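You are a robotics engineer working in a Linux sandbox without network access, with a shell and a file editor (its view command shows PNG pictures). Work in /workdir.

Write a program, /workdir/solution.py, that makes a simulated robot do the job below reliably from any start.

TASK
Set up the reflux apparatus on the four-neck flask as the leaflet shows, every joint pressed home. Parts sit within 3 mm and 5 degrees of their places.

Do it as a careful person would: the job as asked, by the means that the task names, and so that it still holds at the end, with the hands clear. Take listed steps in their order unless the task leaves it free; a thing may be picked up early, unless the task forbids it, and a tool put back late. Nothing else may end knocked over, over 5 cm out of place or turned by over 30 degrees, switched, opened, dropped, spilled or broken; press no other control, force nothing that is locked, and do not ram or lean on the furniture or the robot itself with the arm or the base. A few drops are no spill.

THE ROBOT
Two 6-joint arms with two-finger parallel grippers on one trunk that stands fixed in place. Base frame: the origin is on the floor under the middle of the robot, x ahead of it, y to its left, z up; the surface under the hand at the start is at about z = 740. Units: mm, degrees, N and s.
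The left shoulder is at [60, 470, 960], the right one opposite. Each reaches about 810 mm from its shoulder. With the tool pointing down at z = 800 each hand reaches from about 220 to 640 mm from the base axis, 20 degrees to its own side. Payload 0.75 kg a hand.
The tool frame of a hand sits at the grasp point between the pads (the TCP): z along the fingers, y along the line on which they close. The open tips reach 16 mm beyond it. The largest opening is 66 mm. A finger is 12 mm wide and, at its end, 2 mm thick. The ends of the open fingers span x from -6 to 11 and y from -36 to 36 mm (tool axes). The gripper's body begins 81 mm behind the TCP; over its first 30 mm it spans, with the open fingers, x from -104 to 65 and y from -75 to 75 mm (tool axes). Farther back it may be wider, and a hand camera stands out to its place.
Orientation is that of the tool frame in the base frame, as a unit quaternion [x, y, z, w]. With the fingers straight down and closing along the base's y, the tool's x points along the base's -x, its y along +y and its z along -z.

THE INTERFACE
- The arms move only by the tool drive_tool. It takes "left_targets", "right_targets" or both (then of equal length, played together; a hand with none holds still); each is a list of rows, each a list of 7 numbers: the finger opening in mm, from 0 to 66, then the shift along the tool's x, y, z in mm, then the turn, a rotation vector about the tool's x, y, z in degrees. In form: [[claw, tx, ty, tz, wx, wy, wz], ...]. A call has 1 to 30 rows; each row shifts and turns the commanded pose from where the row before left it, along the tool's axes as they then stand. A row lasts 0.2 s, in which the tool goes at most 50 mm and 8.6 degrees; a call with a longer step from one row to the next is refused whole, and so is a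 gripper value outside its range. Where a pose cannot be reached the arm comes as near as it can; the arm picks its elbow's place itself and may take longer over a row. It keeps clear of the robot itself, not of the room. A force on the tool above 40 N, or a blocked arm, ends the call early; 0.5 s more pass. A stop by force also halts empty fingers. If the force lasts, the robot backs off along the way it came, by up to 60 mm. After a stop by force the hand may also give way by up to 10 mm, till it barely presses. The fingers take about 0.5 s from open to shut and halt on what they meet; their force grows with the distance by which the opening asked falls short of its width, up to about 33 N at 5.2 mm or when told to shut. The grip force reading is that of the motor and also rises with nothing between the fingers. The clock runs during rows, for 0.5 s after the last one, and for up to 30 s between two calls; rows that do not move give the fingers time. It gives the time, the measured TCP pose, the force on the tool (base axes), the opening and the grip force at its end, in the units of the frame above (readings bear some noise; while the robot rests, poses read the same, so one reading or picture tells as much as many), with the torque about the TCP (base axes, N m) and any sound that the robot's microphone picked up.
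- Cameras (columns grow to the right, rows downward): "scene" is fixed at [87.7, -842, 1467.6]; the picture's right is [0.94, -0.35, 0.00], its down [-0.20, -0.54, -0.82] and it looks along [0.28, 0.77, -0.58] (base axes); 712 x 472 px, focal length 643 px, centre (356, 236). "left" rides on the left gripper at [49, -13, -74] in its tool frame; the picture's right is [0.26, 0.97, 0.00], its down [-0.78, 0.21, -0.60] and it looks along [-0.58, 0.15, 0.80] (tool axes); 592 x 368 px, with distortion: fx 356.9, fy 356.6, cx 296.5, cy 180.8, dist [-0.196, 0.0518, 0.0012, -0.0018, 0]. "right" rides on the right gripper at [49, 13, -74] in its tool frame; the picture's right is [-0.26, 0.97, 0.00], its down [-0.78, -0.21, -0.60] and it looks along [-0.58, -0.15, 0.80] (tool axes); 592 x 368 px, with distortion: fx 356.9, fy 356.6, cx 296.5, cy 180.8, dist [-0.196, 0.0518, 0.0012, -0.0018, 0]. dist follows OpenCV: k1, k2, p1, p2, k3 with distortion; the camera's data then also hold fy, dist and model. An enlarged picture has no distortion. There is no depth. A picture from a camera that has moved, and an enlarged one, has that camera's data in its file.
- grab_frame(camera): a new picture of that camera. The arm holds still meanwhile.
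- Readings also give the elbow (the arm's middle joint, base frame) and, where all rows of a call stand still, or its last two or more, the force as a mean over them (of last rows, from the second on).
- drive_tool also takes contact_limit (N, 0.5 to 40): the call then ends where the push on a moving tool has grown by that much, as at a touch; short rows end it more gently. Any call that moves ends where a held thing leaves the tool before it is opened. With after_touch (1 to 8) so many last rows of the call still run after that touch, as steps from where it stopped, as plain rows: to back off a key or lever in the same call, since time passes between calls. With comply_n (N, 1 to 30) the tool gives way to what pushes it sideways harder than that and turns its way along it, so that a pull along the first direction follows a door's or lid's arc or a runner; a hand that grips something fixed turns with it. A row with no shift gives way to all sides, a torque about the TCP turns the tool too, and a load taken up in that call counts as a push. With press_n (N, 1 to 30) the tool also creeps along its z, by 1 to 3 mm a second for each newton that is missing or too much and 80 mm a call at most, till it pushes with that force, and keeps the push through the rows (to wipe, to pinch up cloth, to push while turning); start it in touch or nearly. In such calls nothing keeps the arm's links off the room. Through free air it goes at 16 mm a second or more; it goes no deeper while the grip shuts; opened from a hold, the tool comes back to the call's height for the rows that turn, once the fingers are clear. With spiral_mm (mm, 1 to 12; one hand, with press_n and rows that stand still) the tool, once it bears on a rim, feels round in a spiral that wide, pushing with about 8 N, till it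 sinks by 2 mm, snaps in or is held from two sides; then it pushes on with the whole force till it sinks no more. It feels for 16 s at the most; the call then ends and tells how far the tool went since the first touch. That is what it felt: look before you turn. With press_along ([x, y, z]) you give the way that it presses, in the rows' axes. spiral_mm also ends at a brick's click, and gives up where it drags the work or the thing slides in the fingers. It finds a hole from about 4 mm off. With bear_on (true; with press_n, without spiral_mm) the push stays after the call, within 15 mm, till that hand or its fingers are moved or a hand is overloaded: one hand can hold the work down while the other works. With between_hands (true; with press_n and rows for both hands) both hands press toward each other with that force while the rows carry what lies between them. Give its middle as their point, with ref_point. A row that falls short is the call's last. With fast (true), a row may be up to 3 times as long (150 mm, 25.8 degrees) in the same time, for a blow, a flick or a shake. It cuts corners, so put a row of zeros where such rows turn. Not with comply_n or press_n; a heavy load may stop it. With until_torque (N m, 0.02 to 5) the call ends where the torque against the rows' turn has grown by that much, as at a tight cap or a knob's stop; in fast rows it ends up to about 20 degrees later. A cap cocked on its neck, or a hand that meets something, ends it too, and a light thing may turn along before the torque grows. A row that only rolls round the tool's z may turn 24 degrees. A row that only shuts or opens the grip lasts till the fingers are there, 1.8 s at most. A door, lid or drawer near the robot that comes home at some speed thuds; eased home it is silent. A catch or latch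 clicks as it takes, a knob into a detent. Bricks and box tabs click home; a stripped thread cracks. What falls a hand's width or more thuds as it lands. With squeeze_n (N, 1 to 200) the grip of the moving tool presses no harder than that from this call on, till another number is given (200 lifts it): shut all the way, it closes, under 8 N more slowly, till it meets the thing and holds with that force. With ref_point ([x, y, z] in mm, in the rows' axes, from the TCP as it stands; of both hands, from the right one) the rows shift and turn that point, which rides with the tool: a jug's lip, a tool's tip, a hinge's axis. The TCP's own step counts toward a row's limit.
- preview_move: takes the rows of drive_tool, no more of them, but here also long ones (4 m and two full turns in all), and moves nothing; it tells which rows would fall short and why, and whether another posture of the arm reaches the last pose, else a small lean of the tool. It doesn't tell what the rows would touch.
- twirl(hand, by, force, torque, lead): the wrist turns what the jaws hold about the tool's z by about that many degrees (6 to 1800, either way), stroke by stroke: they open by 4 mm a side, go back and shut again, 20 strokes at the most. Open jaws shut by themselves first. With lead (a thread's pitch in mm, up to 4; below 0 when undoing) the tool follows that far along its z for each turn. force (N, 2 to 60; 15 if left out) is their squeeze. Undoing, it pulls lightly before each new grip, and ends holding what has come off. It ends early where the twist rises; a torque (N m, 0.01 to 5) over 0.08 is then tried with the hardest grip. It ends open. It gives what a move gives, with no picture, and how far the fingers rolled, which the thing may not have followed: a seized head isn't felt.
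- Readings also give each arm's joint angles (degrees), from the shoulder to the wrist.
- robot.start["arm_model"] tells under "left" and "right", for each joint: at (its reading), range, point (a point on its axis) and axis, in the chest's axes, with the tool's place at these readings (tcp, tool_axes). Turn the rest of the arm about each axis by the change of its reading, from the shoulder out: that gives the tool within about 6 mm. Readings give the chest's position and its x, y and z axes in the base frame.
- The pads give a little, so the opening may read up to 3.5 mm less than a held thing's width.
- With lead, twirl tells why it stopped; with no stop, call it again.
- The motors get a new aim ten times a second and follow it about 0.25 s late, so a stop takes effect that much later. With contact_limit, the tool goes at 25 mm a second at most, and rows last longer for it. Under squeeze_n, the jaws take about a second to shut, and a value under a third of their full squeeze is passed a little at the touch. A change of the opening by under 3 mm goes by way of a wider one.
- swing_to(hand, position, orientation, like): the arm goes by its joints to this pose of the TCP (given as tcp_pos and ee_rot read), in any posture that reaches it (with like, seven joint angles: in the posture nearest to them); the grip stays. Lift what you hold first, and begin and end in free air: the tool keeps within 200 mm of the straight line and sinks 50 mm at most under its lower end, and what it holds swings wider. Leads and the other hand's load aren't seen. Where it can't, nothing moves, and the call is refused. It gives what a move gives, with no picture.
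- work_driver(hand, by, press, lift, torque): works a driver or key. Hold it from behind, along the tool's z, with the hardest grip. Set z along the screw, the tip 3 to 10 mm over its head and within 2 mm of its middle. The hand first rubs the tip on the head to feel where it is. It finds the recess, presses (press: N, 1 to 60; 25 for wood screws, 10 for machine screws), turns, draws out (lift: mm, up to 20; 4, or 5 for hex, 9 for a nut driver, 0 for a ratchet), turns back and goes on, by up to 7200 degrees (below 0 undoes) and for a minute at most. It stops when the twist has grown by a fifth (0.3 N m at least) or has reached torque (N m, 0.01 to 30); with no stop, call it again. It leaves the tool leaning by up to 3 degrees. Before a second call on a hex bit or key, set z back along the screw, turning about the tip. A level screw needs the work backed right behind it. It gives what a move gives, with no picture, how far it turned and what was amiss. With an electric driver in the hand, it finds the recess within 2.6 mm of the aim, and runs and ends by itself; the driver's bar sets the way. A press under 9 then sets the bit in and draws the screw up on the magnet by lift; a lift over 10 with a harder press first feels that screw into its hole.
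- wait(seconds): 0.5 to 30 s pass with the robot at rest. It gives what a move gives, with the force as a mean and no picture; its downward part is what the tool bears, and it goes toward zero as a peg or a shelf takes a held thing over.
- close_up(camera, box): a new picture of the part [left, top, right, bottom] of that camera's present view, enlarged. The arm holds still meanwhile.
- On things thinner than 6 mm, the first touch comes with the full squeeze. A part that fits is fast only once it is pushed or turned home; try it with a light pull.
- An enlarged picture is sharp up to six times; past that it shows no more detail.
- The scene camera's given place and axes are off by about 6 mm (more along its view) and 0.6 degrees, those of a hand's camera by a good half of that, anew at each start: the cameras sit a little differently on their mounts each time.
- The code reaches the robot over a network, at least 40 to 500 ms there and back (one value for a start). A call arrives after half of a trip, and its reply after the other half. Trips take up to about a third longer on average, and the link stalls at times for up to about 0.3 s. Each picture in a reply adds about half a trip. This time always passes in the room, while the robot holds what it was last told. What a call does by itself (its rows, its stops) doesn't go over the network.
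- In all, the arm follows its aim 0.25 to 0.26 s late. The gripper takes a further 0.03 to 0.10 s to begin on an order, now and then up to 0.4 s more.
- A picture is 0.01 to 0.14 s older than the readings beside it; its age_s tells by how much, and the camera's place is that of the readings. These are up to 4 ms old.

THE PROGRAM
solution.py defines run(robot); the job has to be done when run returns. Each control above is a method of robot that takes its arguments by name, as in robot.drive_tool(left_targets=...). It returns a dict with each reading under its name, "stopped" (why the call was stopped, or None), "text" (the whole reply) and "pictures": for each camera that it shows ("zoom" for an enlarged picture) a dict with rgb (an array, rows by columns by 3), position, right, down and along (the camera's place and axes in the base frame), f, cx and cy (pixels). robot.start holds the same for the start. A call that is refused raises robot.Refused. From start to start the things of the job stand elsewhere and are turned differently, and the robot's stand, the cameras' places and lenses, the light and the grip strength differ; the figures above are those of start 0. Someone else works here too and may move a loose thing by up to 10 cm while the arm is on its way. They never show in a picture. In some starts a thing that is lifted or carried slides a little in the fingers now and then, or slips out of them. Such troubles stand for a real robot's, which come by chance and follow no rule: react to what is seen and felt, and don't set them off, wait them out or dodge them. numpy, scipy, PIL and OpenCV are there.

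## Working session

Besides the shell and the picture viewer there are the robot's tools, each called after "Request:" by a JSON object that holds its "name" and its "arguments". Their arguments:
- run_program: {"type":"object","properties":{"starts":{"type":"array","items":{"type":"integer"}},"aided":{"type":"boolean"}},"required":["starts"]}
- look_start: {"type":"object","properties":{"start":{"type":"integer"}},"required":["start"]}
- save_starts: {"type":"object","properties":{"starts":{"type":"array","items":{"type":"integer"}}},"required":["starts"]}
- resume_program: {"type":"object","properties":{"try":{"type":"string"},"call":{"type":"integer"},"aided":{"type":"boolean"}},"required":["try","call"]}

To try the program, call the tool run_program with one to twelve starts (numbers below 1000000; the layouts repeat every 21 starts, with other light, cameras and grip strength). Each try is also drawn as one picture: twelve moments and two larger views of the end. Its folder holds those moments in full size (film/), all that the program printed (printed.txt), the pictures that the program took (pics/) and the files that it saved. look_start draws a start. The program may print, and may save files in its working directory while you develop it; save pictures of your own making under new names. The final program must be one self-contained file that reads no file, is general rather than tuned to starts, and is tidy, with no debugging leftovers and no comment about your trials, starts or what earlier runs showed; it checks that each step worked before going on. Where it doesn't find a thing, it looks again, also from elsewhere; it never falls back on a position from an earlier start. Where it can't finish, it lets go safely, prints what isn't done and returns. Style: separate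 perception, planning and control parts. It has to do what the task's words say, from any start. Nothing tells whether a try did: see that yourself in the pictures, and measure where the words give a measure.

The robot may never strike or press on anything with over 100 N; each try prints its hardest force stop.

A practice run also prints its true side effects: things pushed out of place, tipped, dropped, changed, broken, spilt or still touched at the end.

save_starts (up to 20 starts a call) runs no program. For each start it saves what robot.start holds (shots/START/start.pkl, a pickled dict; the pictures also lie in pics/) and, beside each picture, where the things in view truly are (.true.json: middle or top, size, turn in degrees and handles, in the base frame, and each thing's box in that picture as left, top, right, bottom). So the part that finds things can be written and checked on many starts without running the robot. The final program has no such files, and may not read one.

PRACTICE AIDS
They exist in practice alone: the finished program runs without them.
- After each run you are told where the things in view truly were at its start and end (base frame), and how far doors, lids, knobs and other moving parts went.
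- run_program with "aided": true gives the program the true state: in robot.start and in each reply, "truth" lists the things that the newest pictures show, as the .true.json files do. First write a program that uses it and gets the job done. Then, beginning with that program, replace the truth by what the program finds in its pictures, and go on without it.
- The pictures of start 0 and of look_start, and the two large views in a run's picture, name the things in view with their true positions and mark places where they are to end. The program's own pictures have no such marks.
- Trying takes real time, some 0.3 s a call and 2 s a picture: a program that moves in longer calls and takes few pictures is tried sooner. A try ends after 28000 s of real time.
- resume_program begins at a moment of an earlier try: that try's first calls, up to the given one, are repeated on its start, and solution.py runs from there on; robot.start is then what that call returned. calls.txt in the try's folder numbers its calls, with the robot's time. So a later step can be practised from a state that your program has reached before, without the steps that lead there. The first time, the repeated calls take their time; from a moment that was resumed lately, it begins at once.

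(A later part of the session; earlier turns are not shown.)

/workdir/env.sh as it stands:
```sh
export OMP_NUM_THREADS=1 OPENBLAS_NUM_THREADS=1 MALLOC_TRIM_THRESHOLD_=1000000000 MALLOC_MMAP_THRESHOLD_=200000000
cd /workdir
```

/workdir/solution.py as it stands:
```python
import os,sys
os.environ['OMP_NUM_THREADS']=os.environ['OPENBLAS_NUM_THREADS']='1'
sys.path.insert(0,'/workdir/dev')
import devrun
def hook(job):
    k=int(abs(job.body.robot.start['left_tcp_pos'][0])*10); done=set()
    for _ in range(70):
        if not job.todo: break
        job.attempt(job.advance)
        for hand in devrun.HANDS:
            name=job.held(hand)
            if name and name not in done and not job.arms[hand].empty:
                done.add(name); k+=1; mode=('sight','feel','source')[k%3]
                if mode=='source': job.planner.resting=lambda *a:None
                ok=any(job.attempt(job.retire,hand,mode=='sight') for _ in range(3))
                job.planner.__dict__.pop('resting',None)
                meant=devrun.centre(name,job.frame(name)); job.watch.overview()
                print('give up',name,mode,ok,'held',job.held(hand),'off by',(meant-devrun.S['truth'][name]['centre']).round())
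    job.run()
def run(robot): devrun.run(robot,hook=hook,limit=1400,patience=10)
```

View /workdir/runs/045_start2205/film.png

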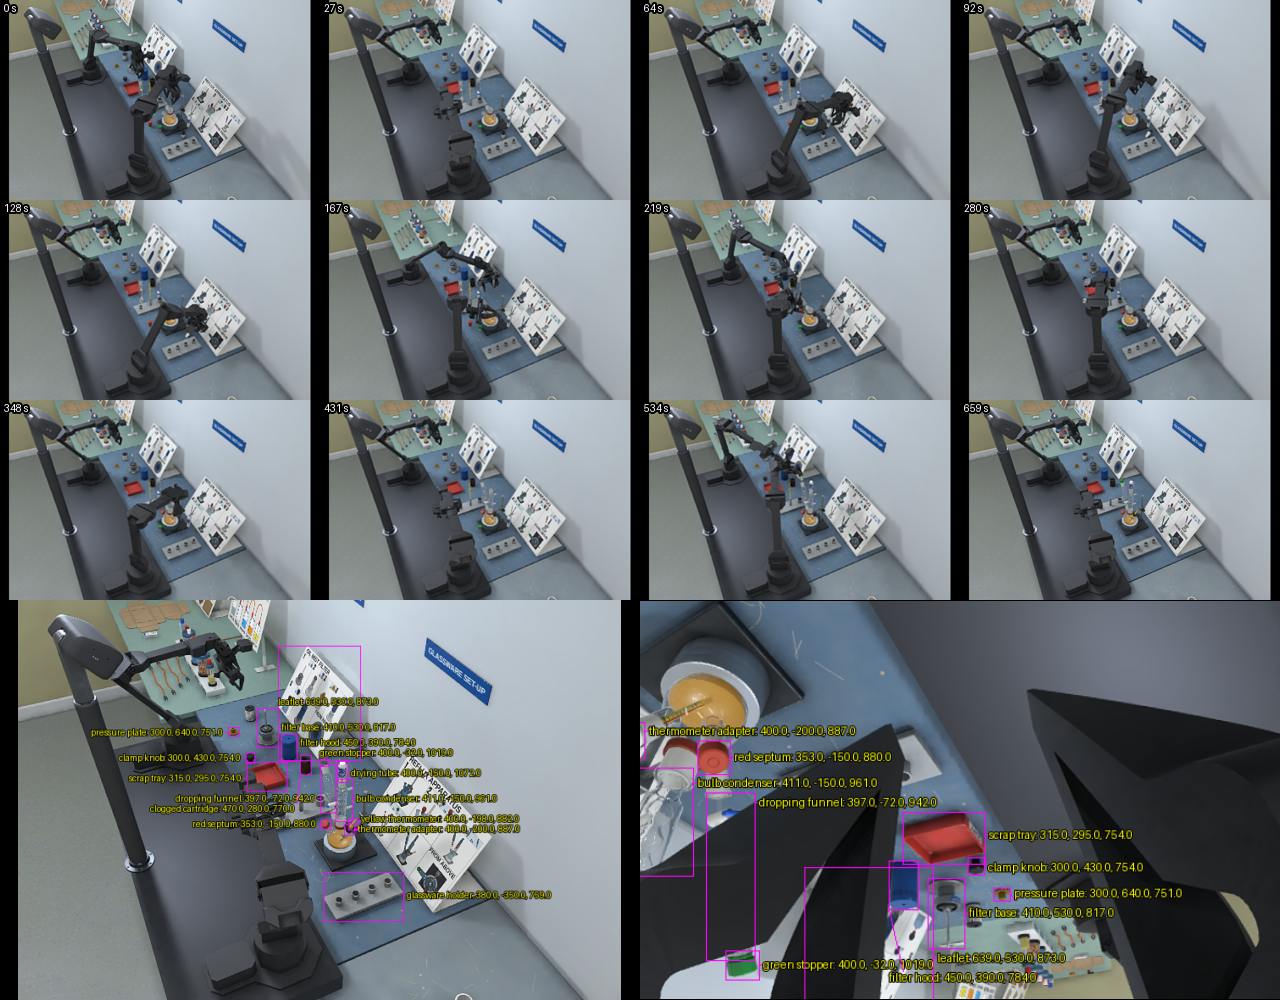

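Request:
{"name": "run_program", "arguments": {"starts": [2215,2216,2217,2218,2219,2220,2221,2222,2223,2224,2225,2226]}}

```text
start 2215: the program ran to its end; ended at 808 s after 428 calls; force stops 0; side effects: none; picture: runs/046_start2215/film.png
truly, at the start (base frame, mm): red septum middle [317.0, -368.0, 761.0], turned 67.0 degrees; thermometer adapter middle [409.0, -83.0, 769.0], turned -137.0 degrees; dropping funnel middle [539.0, -256.0, 842.0], turned 81.0 degrees; bulb condenser middle [367.0, -230.0, 834.0], turned -154.0 degrees; yellow thermometer middle [477.0, 15.0, 861.0], turned -90.0 degrees; green stopper middle [469.0, -314.0, 762.0], turned -16.0 degrees; drying tube middle [547.0, -97.0, 783.0], turned 52.0 degrees; filter base middle [460.0, 480.0, 817.0], turned -90.0 degrees; filter hood middle [500.0, 340.0, 784.0], turned -90.0 degrees; pressure plate middle [350.0, 590.0, 751.0], turned -90.0 degrees; leaflet middle [689.0, 480.0, 873.0], turned -90.0 degrees; scrap tray middle [365.0, 245.0, 754.0], turned -90.0 degrees; clogged cartridge middle [520.0, 230.0, 770.0], turned -90.0 degrees; glassware holder middle [397.0, -422.0, 759.0], turned -89.0 degrees
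truly, at the end (base frame, mm): red septum middle [403.0, -200.0, 880.0], turned 151.0 degrees; thermometer adapter middle [450.0, -250.0, 887.0], turned 170.0 degrees; dropping funnel middle [447.0, -122.0, 942.0], turned -91.0 degrees; bulb condenser middle [461.0, -200.0, 961.0], turned -90.0 degrees; yellow thermometer middle [450.0, -248.0, 882.0], turned -111.0 degrees; green stopper middle [450.0, -82.0, 1019.0], turned -74.0 degrees; drying tube middle [450.0, -200.0, 1072.0], turned 23.0 degrees; glassware holder middle [397.0, -422.0, 759.0], turned -89.0 degrees; scrap tray middle [365.0, 245.0, 754.0], turned -90.0 degrees; leaflet middle [689.0, 480.0, 873.0], turned -90.0 degrees
The adapter is home.
The septum is home.
The condenser is home.
The funnel is home.
The drying tube is home.
The stopper is home.
The thermometer is home.
The apparatus is set up.

start 2216: the program ran to its end; ended at 663 s after 369 calls; force stops 0; side effects: none; picture: runs/046_start2216/film.png
truly, at the start (base frame, mm): red septum middle [319.0, -197.0, 761.0], turned -96.0 degrees; thermometer adapter middle [296.0, -390.0, 751.0], turned -2.0 degrees; dropping funnel middle [317.0, -10.0, 830.0], turned 106.0 degrees; bulb condenser middle [591.0, 161.0, 834.0], turned -108.0 degrees; yellow thermometer middle [394.0, 126.0, 861.0], turned -106.0 degrees; green stopper middle [476.0, -14.0, 762.0], turned 151.0 degrees; drying tube middle [360.0, -124.0, 783.0], turned -145.0 degrees; pressure plate middle [350.0, 690.0, 751.0], turned -90.0 degrees; filter base middle [460.0, 580.0, 817.0], turned -90.0 degrees; filter hood middle [500.0, 440.0, 784.0], turned -90.0 degrees; glassware holder middle [388.0, -314.0, 759.0], turned -92.0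 degrees; leaflet middle [689.0, 580.0, 873.0], turned -90.0 degrees
truly, at the end (base frame, mm): red septum middle [403.0, -100.0, 880.0], turned -72.0 degrees; thermometer adapter middle [450.0, -150.0, 887.0], turned 46.0 degrees; dropping funnel middle [447.0, -21.0, 942.0], turned -92.0 degrees; bulb condenser middle [460.0, -100.0, 961.0], turned -92.0 degrees; yellow thermometer middle [450.0, -148.0, 882.0], turned -158.0 degrees; green stopper middle [450.0, 18.0, 1019.0], turned 132.0 degrees; drying tube middle [450.0, -100.0, 1072.0], turned -106.0 degrees; glassware holder middle [388.0, -314.0, 759.0], turned -92.0 degrees; liner lid middle [375.0, -740.0, 747.0], turned -90.0 degrees; white liner middle [465.0, -740.0, 785.0], turned -90.0 degrees; scrap tray middle [365.0, 345.0, 754.0], turned -90.0 degrees; glassware holder middle [394.0, 126.0, 782.0], turned -106.0 degrees
The adapter is home.
The septum is home.
The condenser is home.
The funnel is home.
The drying tube is home.
The stopper is home.
The thermometer is home.
The apparatus is set up.

start 2217: the program ran to its end; ended at 640 s after 358 calls; force stops 0; side effects: none; picture: runs/046_start2217/film.png
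truly, at the start (base frame, mm): red septum middle [455.0, -51.0, 761.0], turned -32.0 degrees; thermometer adapter middle [541.0, -24.0, 769.0], turned -14.0 degrees; dropping funnel middle [327.0, -90.0, 830.0], turned -71.0 degrees; bulb condenser middle [324.0, 123.0, 834.0], turned -117.0 degrees; yellow thermometer middle [435.0, 74.0, 861.0], turned -78.0 degrees; green stopper middle [401.0, -39.0, 762.0], turned 96.0 degrees; drying tube middle [407.0, -277.0, 783.0], turned -30.0 degrees; pressure plate middle [350.0, 640.0, 751.0], turned -90.0 degrees; filter base middle [460.0, 530.0, 817.0], turned -90.0 degrees; filter hood middle [500.0, 390.0, 784.0], turned -90.0 degrees; leaflet middle [689.0, 530.0, 873.0], turned -90.0 degrees; glassware holder middle [430.0, -350.0, 759.0], turned -90.0 degrees
truly, at the end (base frame, mm): red septum middle [403.0, -150.0, 880.0], turned -73.0 degrees; thermometer adapter middle [450.0, -200.0, 887.0], turned -66.0 degrees; dropping funnel middle [446.0, -72.0, 942.0], turned -90.0 degrees; bulb condenser middle [460.0, -150.0, 961.0], turned -91.0 degrees; yellow thermometer middle [450.0, -198.0, 882.0], turned -117.0 degrees; green stopper middle [450.0, -32.0, 1019.0], turned 110.0 degrees; drying tube middle [450.0, -150.0, 1072.0], turned -75.0 degrees; glassware holder middle [430.0, -350.0, 759.0], turned -90.0 degrees; filter base middle [460.0, 530.0, 817.0], turned -90.0 degrees; liner lid middle [375.0, -790.0, 747.0], turned -90.0 degrees; white liner middle [465.0, -790.0, 785.0], turned -90.0 degrees; filter hood middle [500.0, 390.0, 784.0], turned -90.0 degrees
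The adapter is home.
The septum is home.
The condenser is home.
The funnel is home.
The drying tube is home.
The stopper is home.
The thermometer is home.
The apparatus is set up.

start 2218: the program ran to its end; ended at 593 s after 345 calls; force stops 0; side effects: none; picture: runs/046_start2218/film.png
truly, at the start (base frame, mm): red septum middle [281.0, -120.0, 761.0], turned -165.0 degrees; thermometer adapter middle [466.0, -129.0, 781.0], turned 148.0 degrees; dropping funnel middle [395.0, 86.0, 830.0], turned 147.0 degrees; bulb condenser middle [512.0, 148.0, 834.0], turned -148.0 degrees; yellow thermometer middle [364.0, 152.0, 861.0], turned -101.0 degrees; green stopper middle [277.0, -370.0, 762.0], turned -85.0 degrees; drying tube middle [511.0, -301.0, 754.0], turned 145.0 degrees; glassware holder middle [373.0, -238.0, 759.0], turned -104.0 degrees; glassware holder middle [364.0, 152.0, 782.0], turned -101.0 degrees; leaflet middle [639.0, -182.0, 873.0], turned -91.0 degrees; scrap tray middle [315.0, 345.0, 754.0], turned -90.0 degrees; clogged cartridge middle [470.0, 330.0, 770.0], turned -90.0 degrees
truly, at the end (base frame, mm): red septum middle [353.0, -100.0, 880.0], turned -141.0 degrees; thermometer adapter middle [400.0, -150.0, 887.0], turned 166.0 degrees; dropping funnel middle [397.0, -22.0, 942.0], turned -90.0 degrees; bulb condenser middle [410.0, -100.0, 961.0], turned -89.0 degrees; yellow thermometer middle [400.0, -148.0, 882.0], turned -163.0 degrees; green stopper middle [400.0, 18.0, 1019.0], turned -170.0 degrees; drying tube middle [400.0, -100.0, 1072.0], turned -54.0 degrees; clamp knob middle [300.0, 480.0, 754.0], turned -90.0 degrees; filter hood middle [450.0, 440.0, 784.0], turned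 -90.0 degrees; filter base middle [410.0, 580.0, 817.0], turned -90.0 degrees; scrap tray middle [315.0, 345.0, 754.0], turned -90.0 degrees; pressure plate middle [300.0, 690.0, 751.0], turned -90.0 degrees; clogged cartridge middle [470.0, 330.0, 770.0], turned -90.0 degrees; leaflet middle [639.0, 580.0, 873.0], turned -90.0 degrees; glassware holder middle [373.0, -238.0, 759.0], turned -104.0 degrees
The adapter is home.
The septum is home.
The condenser is home.
The funnel is home.
The drying tube is home.
The stopper is home.
The thermometer is home.
The apparatus is set up.

start 2219: the program ran to its end; ended at 734 s after 396 calls; force stops 0; side effects: none; picture: runs/046_start2219/film.png
truly, at the start (base frame, mm): red septum middle [401.0, -337.0, 761.0], turned -90.0 degrees; thermometer adapter middle [477.0, -145.0, 769.0], turned -61.0 degrees; dropping funnel middle [282.0, 77.0, 830.0], turned 93.0 degrees; bulb condenser middle [405.0, -210.0, 780.0], turned -18.0 degrees; yellow thermometer middle [395.0, 195.0, 861.0], turned -101.0 degrees; green stopper middle [456.0, -218.0, 778.0], turned 124.0 degrees; drying tube middle [234.0, -290.0, 754.0], turned 95.0 degrees; glassware holder middle [399.0, -258.0, 759.0], turned -89.0 degrees; glassware holder middle [395.0, 195.0, 782.0], turned -101.0 degrees; leaflet middle [646.0, -174.0, 873.0], turned -91.0 degrees
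truly, at the end (base frame, mm): red septum middle [353.0, -50.0, 880.0], turned -45.0 degrees; thermometer adapter middle [400.0, -100.0, 887.0], turned -43.0 degrees; dropping funnel middle [397.0, 28.0, 942.0], turned -89.0 degrees; bulb condenser middle [410.0, -50.0, 961.0], turned -90.0 degrees; yellow thermometer middle [400.0, -98.0, 882.0], turned -154.0 degrees; green stopper middle [400.0, 68.0, 1019.0], turned 102.0 degrees; drying tube middle [400.0, -50.0, 1072.0], turned -23.0 degrees; clamp knob middle [300.0, 530.0, 754.0], turned -90.0 degrees; filter hood middle [450.0, 490.0, 784.0], turned -90.0 degrees; filter base middle [410.0, 630.0, 817.0], turned -90.0 degrees; scrap tray middle [315.0, 395.0, 754.0], turned -90.0 degrees; white liner middle [415.0, -690.0, 785.0], turned -90.0 degrees; liner lid middle [325.0, -690.0, 747.0], turned -90.0 degrees; clogged cartridge middle [470.0, 380.0, 770.0], turned -90.0 degrees; glassware holder middle [399.0, -258.0, 759.0], turned -89.0 degrees; red gasket middle [300.0, -810.0, 769.0], turned -90.0 degrees
The adapter is home.
The septum is home.
The condenser is home.
The funnel is home.
The drying tube is home.
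Going over it again: the stopper was not where it had been.
The stopper is home.
The thermometer is home.
The apparatus is set up.

start 2220: the program ran to its end; ended at 870 s after 423 calls; force stops 0; side effects: none; picture: runs/046_start2220/film.png
truly, at the start (base frame, mm): red septum middle [298.0, -205.0, 761.0], turned -34.0 degrees; thermometer adapter middle [306.0, 55.0, 769.0], turned 53.0 degrees; dropping funnel middle [563.0, 365.0, 830.0], turned -162.0 degrees; bulb condenser middle [316.0, 202.0, 834.0], turned -148.0 degrees; yellow thermometer middle [544.0, 303.0, 861.0], turned -97.0 degrees; green stopper middle [451.0, 5.0, 762.0], turned 144.0 degrees; drying tube middle [459.0, 219.0, 754.0], turned 2.0 degrees; glassware holder middle [405.0, -71.0, 759.0], turned -73.0 degrees; glassware holder middle [544.0, 303.0, 782.0], turned -97.0 degrees; scrap tray middle [365.0, 545.0, 754.0], turned -90.0 degrees; clogged cartridge middle [520.0, 530.0, 770.0], turned -90.0 degrees
truly, at the end (base frame, mm): red septum middle [403.0, 100.0, 880.0], turned -72.0 degrees; thermometer adapter middle [450.0, 50.0, 887.0], turned 17.0 degrees; dropping funnel middle [447.0, 178.0, 942.0], turned -88.0 degrees; bulb condenser middle [460.0, 100.0, 961.0], turned -90.0 degrees; yellow thermometer middle [450.0, 52.0, 882.0], turned -31.0 degrees; green stopper middle [450.0, 218.0, 1019.0], turned -171.0 degrees; drying tube middle [450.0, 100.0, 1072.0], turned -81.0 degrees; scrap tray middle [365.0, 545.0, 754.0], turned -90.0 degrees; clamp knob middle [350.0, 680.0, 754.0], turned -90.0 degrees; filter hood middle [500.0, 640.0, 784.0], turned -90.0 degrees; clogged cartridge middle [520.0, 530.0, 770.0], turned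 -90.0 degrees; filter base middle [460.0, 780.0, 817.0], turned -90.0 degrees; glassware holder middle [544.0, 303.0, 782.0], turned -97.0 degrees; parts board middle [415.0, -660.0, 755.0], turned -90.0 degrees
The adapter is home.
The septum is home.
The condenser faces the wrong way.
The condenser is home.
The funnel is home.
The drying tube is home.
The stopper is home.
The thermometer is home.
The apparatus is set up.

start 2221: the program ran to its end; ended at 762 s after 400 calls; force stops 0; side effects: none; picture: runs/046_start2221/film.png
truly, at the start (base frame, mm): red septum middle [290.0, -56.0, 761.0], turned 93.0 degrees; thermometer adapter middle [379.0, -373.0, 769.0], turned 12.0 degrees; dropping funnel middle [519.0, -1.0, 830.0], turned 122.0 degrees; bulb condenser middle [306.0, 125.0, 834.0], turned -154.0 degrees; yellow thermometer middle [443.0, 138.0, 861.0], turned -67.0 degrees; green stopper middle [494.0, -164.0, 774.0], turned -160.0 degrees; drying tube middle [342.0, -171.0, 783.0], turned -5.0 degrees; glassware holder middle [443.0, 138.0, 782.0], turned -67.0 degrees; glassware holder middle [430.0, -300.0, 759.0], turned -90.0 degrees; scrap tray middle [365.0, 345.0, 754.0], turned -90.0 degrees; clogged cartridge middle [520.0, 330.0, 770.0], turned -90.0 degrees; filter hood middle [500.0, 440.0, 784.0], turned -90.0 degrees; leaflet middle [688.0, -194.0, 873.0], turned -93.0 degrees
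truly, at the end (base frame, mm): red septum middle [403.0, -100.0, 880.0], turned 102.0 degrees; thermometer adapter middle [450.0, -150.0, 887.0], turned 8.0 degrees; dropping funnel middle [447.0, -22.0, 942.0], turned -90.0 degrees; bulb condenser middle [460.0, -100.0, 961.0], turned -90.0 degrees; yellow thermometer middle [450.0, -148.0, 882.0], turned -123.0 degrees; green stopper middle [450.0, 18.0, 1019.0], turned 172.0 degrees; drying tube middle [450.0, -100.0, 1072.0], turned 30.0 degrees; clamp knob middle [350.0, 480.0, 754.0], turned -90.0 degrees; filter base middle [460.0, 580.0, 817.0], turned -90.0 degrees; filter hood middle [500.0, 440.0, 784.0], turned -90.0 degrees; scrap tray middle [365.0, 345.0, 754.0], turned -90.0 degrees; pressure plate middle [350.0, 690.0, 751.0], turned -90.0 degrees; clogged cartridge middle [520.0, 330.0, 770.0], turned -90.0 degrees; leaflet middle [689.0, 580.0, 873.0], turned -90.0 degrees
The adapter is home.
The septum is home.
The condenser is home.
Going over it again: things near the funnel may have moved.
Going over it again: things near the funnel may have moved.
The funnel is home.
The drying tube is home.
The stopper is home.
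The thermometer is home.
The apparatus is set up.

start 2222: the program ran to its end; ended at 594 s after 371 calls; force stops 0; side effects: none; picture: runs/046_start2222/film.png
truly, at the start (base frame, mm): red septum middle [393.0, -264.0, 777.0], turned 178.0 degrees; thermometer adapter middle [295.0, -176.0, 769.0], turned -73.0 degrees; dropping funnel middle [288.0, 163.0, 846.0], turned -63.0 degrees; bulb condenser middle [492.0, 227.0, 834.0], turned 46.0 degrees; yellow thermometer middle [398.0, 142.0, 861.0], turned -81.0 degrees; green stopper middle [487.0, -316.0, 762.0], turned -78.0 degrees; drying tube middle [549.0, -181.0, 799.0], turned -27.0 degrees; glassware holder middle [398.0, 142.0, 782.0], turned -81.0 degrees; glassware holder middle [443.0, -221.0, 759.0], turned -90.0 degrees
truly, at the end (base frame, mm): red septum middle [403.0, -50.0, 880.0], turned -142.0 degrees; thermometer adapter middle [450.0, -100.0, 887.0], turned -103.0 degrees; dropping funnel middle [447.0, 28.0, 942.0], turned -89.0 degrees; bulb condenser middle [460.0, -50.0, 961.0], turned -88.0 degrees; yellow thermometer middle [450.0, -98.0, 882.0], turned -153.0 degrees; green stopper middle [450.0, 68.0, 1019.0], turned -20.0 degrees; drying tube middle [450.0, -50.0, 1072.0], turned -19.0 degrees; liner lid middle [375.0, -690.0, 747.0], turned -90.0 degrees; white liner middle [465.0, -690.0, 785.0], turned -90.0 degrees; red gasket middle [350.0, -810.0, 769.0], turned -90.0 degrees; glassware holder middle [398.0, 142.0, 782.0], turned -81.0 degrees; parts board middle [415.0, -810.0, 755.0], turned -90.0 degrees; reactor head middle [460.0, -810.0, 781.0], turned -90.0 degrees; glassware holder middle [443.0, -221.0, 759.0], turned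 -90.0 degrees
The adapter is home.
The septum is home.
The condenser is home.
The funnel is home.
The drying tube is home.
Going over it again: the stopper was not where it had been.
The stopper is home.
The thermometer is home.
The apparatus is set up.

start 2223: the program ran to its end; ended at 645 s after 395 calls; force stops 0; side effects: none; picture: runs/046_start2223/film.png
truly, at the start (base frame, mm): red septum middle [521.0, -248.0, 762.0], turned 50.0 degrees; thermometer adapter middle [343.0, -125.0, 769.0], turned 49.0 degrees; dropping funnel middle [401.0, 271.0, 846.0], turned -74.0 degrees; bulb condenser middle [503.0, -177.0, 775.0], turned -101.0 degrees; yellow thermometer middle [441.0, 225.0, 861.0], turned -109.0 degrees; green stopper middle [376.0, -31.0, 762.0], turned -118.0 degrees; drying tube middle [393.0, 86.0, 783.0], turned -131.0 degrees; glassware holder middle [441.0, 225.0, 782.0], turned -109.0 degrees; scrap tray middle [365.0, 445.0, 754.0], turned -90.0 degrees; glassware holder middle [390.0, -235.0, 759.0], turned -82.0 degrees; clogged cartridge middle [520.0, 430.0, 770.0], turned -90.0 degrees; filter hood middle [500.0, 540.0, 784.0], turned -90.0 degrees; clamp knob middle [350.0, 580.0, 754.0], turned -90.0 degrees
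truly, at the end (base frame, mm): red septum middle [403.0, 0.0, 880.0], turned 94.0 degrees; thermometer adapter middle [450.0, -50.0, 887.0], turned 26.0 degrees; dropping funnel middle [446.0, 79.0, 942.0], turned -90.0 degrees; bulb condenser middle [460.0, 0.0, 961.0], turned -91.0 degrees; yellow thermometer middle [450.0, -48.0, 882.0], turned -169.0 degrees; green stopper middle [450.0, 118.0, 1019.0], turned -88.0 degrees; drying tube middle [450.0, 0.0, 1072.0], turned -161.0 degrees; liner lid middle [375.0, -640.0, 747.0], turned -90.0 degrees; white liner middle [465.0, -640.0, 785.0], turned -90.0 degrees; clogged cartridge middle [520.0, 430.0, 770.0], turned -90.0 degrees; red gasket middle [350.0, -760.0, 769.0], turned -90.0 degrees; parts board middle [415.0, -760.0, 755.0], turned -90.0 degrees; reactor head middle [460.0, -760.0, 781.0], turned -90.0 degrees; glassware holder middle [390.0, -236.0, 759.0], turned -82.0 degrees; glassware holder middle [441.0, 225.0, 782.0], turned -109.0 degrees
The adapter is home.
The septum is home.
The condenser is home.
The funnel is home.
The drying tube is home.
The stopper is home.
The thermometer is home.
The apparatus is set up.

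start 2224: the program ran to its end; ended at 725 s after 429 calls; force stops 0; side effects: none; picture: runs/046_start2224/film.png
truly, at the start (base frame, mm): red septum middle [302.0, 41.0, 761.0], turned 87.0 degrees; thermometer adapter middle [298.0, -132.0, 785.0], turned -48.0 degrees; dropping funnel middle [581.0, 263.0, 830.0], turned 46.0 degrees; bulb condenser middle [361.0, -7.0, 846.0], turned -113.0 degrees; yellow thermometer middle [446.0, 249.0, 861.0], turned -104.0 degrees; green stopper middle [380.0, -239.0, 778.0], turned -48.0 degrees; drying tube middle [400.0, -108.0, 753.0], turned -25.0 degrees; glassware holder middle [446.0, 249.0, 782.0], turned -104.0 degrees; glassware holder middle [362.0, -193.0, 759.0], turned -118.0 degrees; clogged cartridge middle [470.0, 480.0, 770.0], turned -90.0 degrees; leaflet middle [622.0, -57.0, 873.0], turned -90.0 degrees; scrap tray middle [315.0, 495.0, 754.0], turned -90.0 degrees
truly, at the end (base frame, mm): red septum middle [353.0, 50.0, 880.0], turned 61.0 degrees; thermometer adapter middle [400.0, 0.0, 887.0], turned -65.0 degrees; dropping funnel middle [396.0, 128.0, 942.0], turned -90.0 degrees; bulb condenser middle [410.0, 50.0, 961.0], turned -91.0 degrees; yellow thermometer middle [400.0, 2.0, 882.0], turned -100.0 degrees; green stopper middle [400.0, 168.0, 1019.0], turned -14.0 degrees; drying tube middle [400.0, 50.0, 1072.0], turned -54.0 degrees; white liner middle [415.0, -590.0, 785.0], turned -90.0 degrees; liner lid middle [325.0, -590.0, 747.0], turned -90.0 degrees; red gasket middle [300.0, -710.0, 769.0], turned -90.0 degrees; reactor head middle [410.0, -710.0, 781.0], turned -90.0 degrees; parts board middle [365.0, -710.0, 755.0], turned -90.0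 degrees; glassware holder middle [446.0, 249.0, 782.0], turned -104.0 degrees; glassware holder middle [362.0, -193.0, 759.0], turned -118.0 degrees
The adapter is home.
The septum is home.
The condenser faces the wrong way.
The condenser is home.
The funnel is home.
The drying tube is home.
The stopper is home.
The thermometer is home.
The apparatus is set up.

start 2225: the program ran to its end; ended at 592 s after 367 calls; force stops 0; side effects: none; picture: runs/046_start2225/film.png
truly, at the start (base frame, mm): red septum middle [394.0, -219.0, 761.0], turned -45.0 degrees; thermometer adapter middle [492.0, -271.0, 769.0], turned -51.0 degrees; dropping funnel middle [472.0, 21.0, 830.0], turned 2.0 degrees; bulb condenser middle [528.0, -45.0, 847.0], turned 169.0 degrees; yellow thermometer middle [515.0, 140.0, 861.0], turned -107.0 degrees; green stopper middle [299.0, -32.0, 762.0], turned -10.0 degrees; drying tube middle [348.0, -110.0, 783.0], turned -36.0 degrees; pressure plate middle [350.0, 690.0, 751.0], turned -90.0 degrees; filter base middle [460.0, 580.0, 817.0], turned -90.0 degrees; clamp knob middle [350.0, 480.0, 754.0], turned -90.0 degrees; filter hood middle [500.0, 440.0, 784.0], turned -90.0 degrees; glassware holder middle [427.0, -323.0, 759.0], turned -98.0 degrees; leaflet middle [689.0, 580.0, 873.0], turned -90.0 degrees
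truly, at the end (base frame, mm): red septum middle [403.0, -100.0, 880.0], turned -8.0 degrees; thermometer adapter middle [450.0, -150.0, 887.0], turned -57.0 degrees; dropping funnel middle [447.0, -22.0, 942.0], turned -91.0 degrees; bulb condenser middle [460.0, -100.0, 961.0], turned -92.0 degrees; yellow thermometer middle [450.0, -148.0, 882.0], turned 130.0 degrees; green stopper middle [450.0, 18.0, 1019.0], turned 18.0 degrees; drying tube middle [450.0, -100.0, 1072.0], turned -2.0 degrees; glassware holder middle [427.0, -323.0, 759.0], turned -98.0 degrees; liner lid middle [375.0, -740.0, 747.0], turned -90.0 degrees; white liner middle [465.0, -740.0, 785.0], turned -90.0 degrees; scrap tray middle [365.0, 345.0, 754.0], turned -90.0 degrees
The adapter is home.
The septum is home.
The condenser is home.
The funnel is home.
The drying tube is home.
The stopper is home.
The thermometer is home.
The apparatus is set up.

start 2226: the program ran to its end; ended at 553 s after 352 calls; force stops 0; side effects: none; picture: runs/046_start2226/film.png
truly, at the start (base frame, mm): red septum middle [283.0, -95.0, 761.0], turned -60.0 degrees; thermometer adapter middle [430.0, -278.0, 769.0], turned -40.0 degrees; dropping funnel middle [452.0, 132.0, 830.0], turned -7.0 degrees; bulb condenser middle [316.0, 131.0, 834.0], turned 168.0 degrees; yellow thermometer middle [359.0, 70.0, 861.0], turned -89.0 degrees; green stopper middle [324.0, -160.0, 762.0], turned -53.0 degrees; drying tube middle [501.0, -217.0, 795.0], turned -82.0 degrees; glassware holder middle [359.0, 70.0, 782.0], turned -89.0 degrees; scrap tray middle [315.0, 295.0, 754.0], turned -90.0 degrees; glassware holder middle [380.0, -350.0, 759.0], turned -90.0 degrees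; clogged cartridge middle [470.0, 280.0, 770.0], turned -90.0 degrees; leaflet middle [637.0, -281.0, 873.0], turned -91.0 degrees; filter hood middle [450.0, 390.0, 784.0], turned -90.0 degrees
truly, at the end (base frame, mm): red septum middle [353.0, -150.0, 880.0], turned -42.0 degrees; thermometer adapter middle [400.0, -200.0, 887.0], turned -36.0 degrees; dropping funnel middle [397.0, -72.0, 942.0], turned -91.0 degrees; bulb condenser middle [410.0, -150.0, 961.0], turned -90.0 degrees; yellow thermometer middle [400.0, -198.0, 882.0], turned 24.0 degrees; green stopper middle [400.0, -32.0, 1019.0], turned -98.0 degrees; drying tube middle [400.0, -150.0, 1072.0], turned -66.0 degrees; filter hood middle [450.0, 390.0, 784.0], turned -90.0 degrees; glassware holder middle [380.0, -350.0, 759.0], turned -90.0 degrees; scrap tray middle [315.0, 295.0, 754.0], turned -90.0 degrees; leaflet middle [639.0, 530.0, 873.0], turned -90.0 degrees; clogged cartridge middle [470.0, 280.0, 770.0], turned -90.0 degrees; white liner middle [415.0, -790.0, 785.0], turned -90.0 degrees; liner lid middle [325.0, -790.0, 747.0], turned -90.0 degrees
The adapter is home.
The septum is home.
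The condenser is home.
The funnel is home.
The drying tube is home.
The stopper is home.
The thermometer is home.
The apparatus is set up.
```

```bash
cd /workdir && . ./env.sh && cmp solution.py tmp/solution_045.py && echo unchanged; ls runs/045_start2205 runs/045_start2205/film; grep -n -i -E "left the tool|thud" runs/045_start2205/calls.txt | cut -c1-260; echo; grep -c "" runs/045_start2205/calls.txt; for d in runs/045_* runs/046_*; do grep -H -v -E "is home|is set up" $d/printed.txt | cut -c1-150; done; echo; grep -l -i thud runs/045_*/calls.txt runs/046_*/calls.txt; sed -n 1,40p solution.py
```

```text
unchanged
runs/045_start2205:
calls.txt
film
film.png
pics
printed.txt
solution.py

runs/045_start2205/film:
00_0s.png
01_27s.png
02_64s.png
03_92s.png
04_128s.png
05_167s.png
06_219s.png
07_280s.png
08_348s.png
09_431s.png
10_534s.png
11_659s.png

414
runs/045_start2205/printed.txt:Going over it again: the right arm was stopped: stopped in row 7 (right hand): the held thing left the tool; the comman
runs/045_start2205/printed.txt:Going over it again: the right arm was stopped: stopped in row 13 (right hand): the held thing left the tool; the comma
runs/045_start2206/printed.txt:Going over it again: the thermometer caught on its way in.
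runs/045_start2206/printed.txt:Going over it again: the stopper was not where it had been.
runs/045_start2206/printed.txt:Going over it again: no hand gets at the stopper.
runs/045_start2208/printed.txt:Going over it again: the thermometer caught on its way in.
runs/045_start2209/printed.txt:Going over it again: the stopper was not where it had been.
runs/046_start2219/printed.txt:Going over it again: the stopper was not where it had been.
runs/046_start2220/printed.txt:The condenser faces the wrong way.
runs/046_start2221/printed.txt:Going over it again: things near the funnel may have moved.
runs/046_start2221/printed.txt:Going over it again: things near the funnel may have moved.
runs/046_start2222/printed.txt:Going over it again: the stopper was not where it had been.
runs/046_start2224/printed.txt:The condenser faces the wrong way.

"""Sets up the reflux apparatus on the four-neck flask as the leaflet shows."""
import base64
import copy
import io
import itertools
import lzma
import re
from dataclasses import astuple, dataclass, replace
from functools import cache, cached_property

import cv2
import numpy as np
from scipy.linalg import block_diag
from scipy.spatial.transform import Rotation


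# --------------------------------------------------------------------------
# Geometry
# --------------------------------------------------------------------------
Y_AXIS, UP = np.eye(3)[1:]
TABLE = 740.0
HANDS = ('left', 'right')


def other(hand):
    return HANDS[hand == HANDS[0]]


def norm(v):
    return np.sqrt(np.einsum('...i,...i', v, v))


def unit(v):
    v = np.asarray(v, float)
    return v / np.maximum(norm(v), 1e-12)[..., None]


def rotation(vector):
    """Rotation matrices from rotation vectors in degrees."""
    vector = np.array(vector, float)
```

View /workdir/runs/046_start2224/film.png

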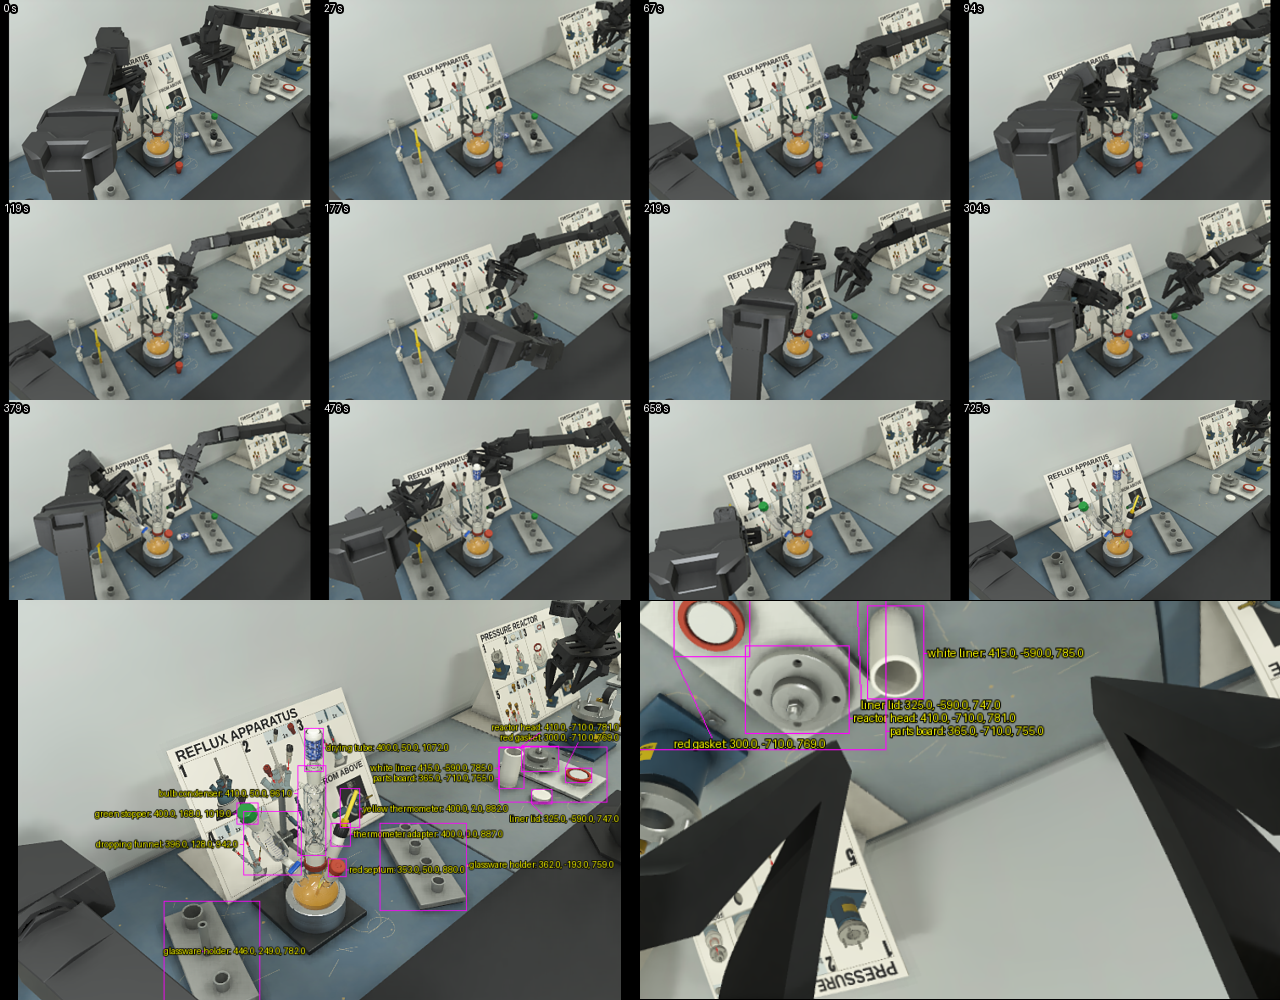

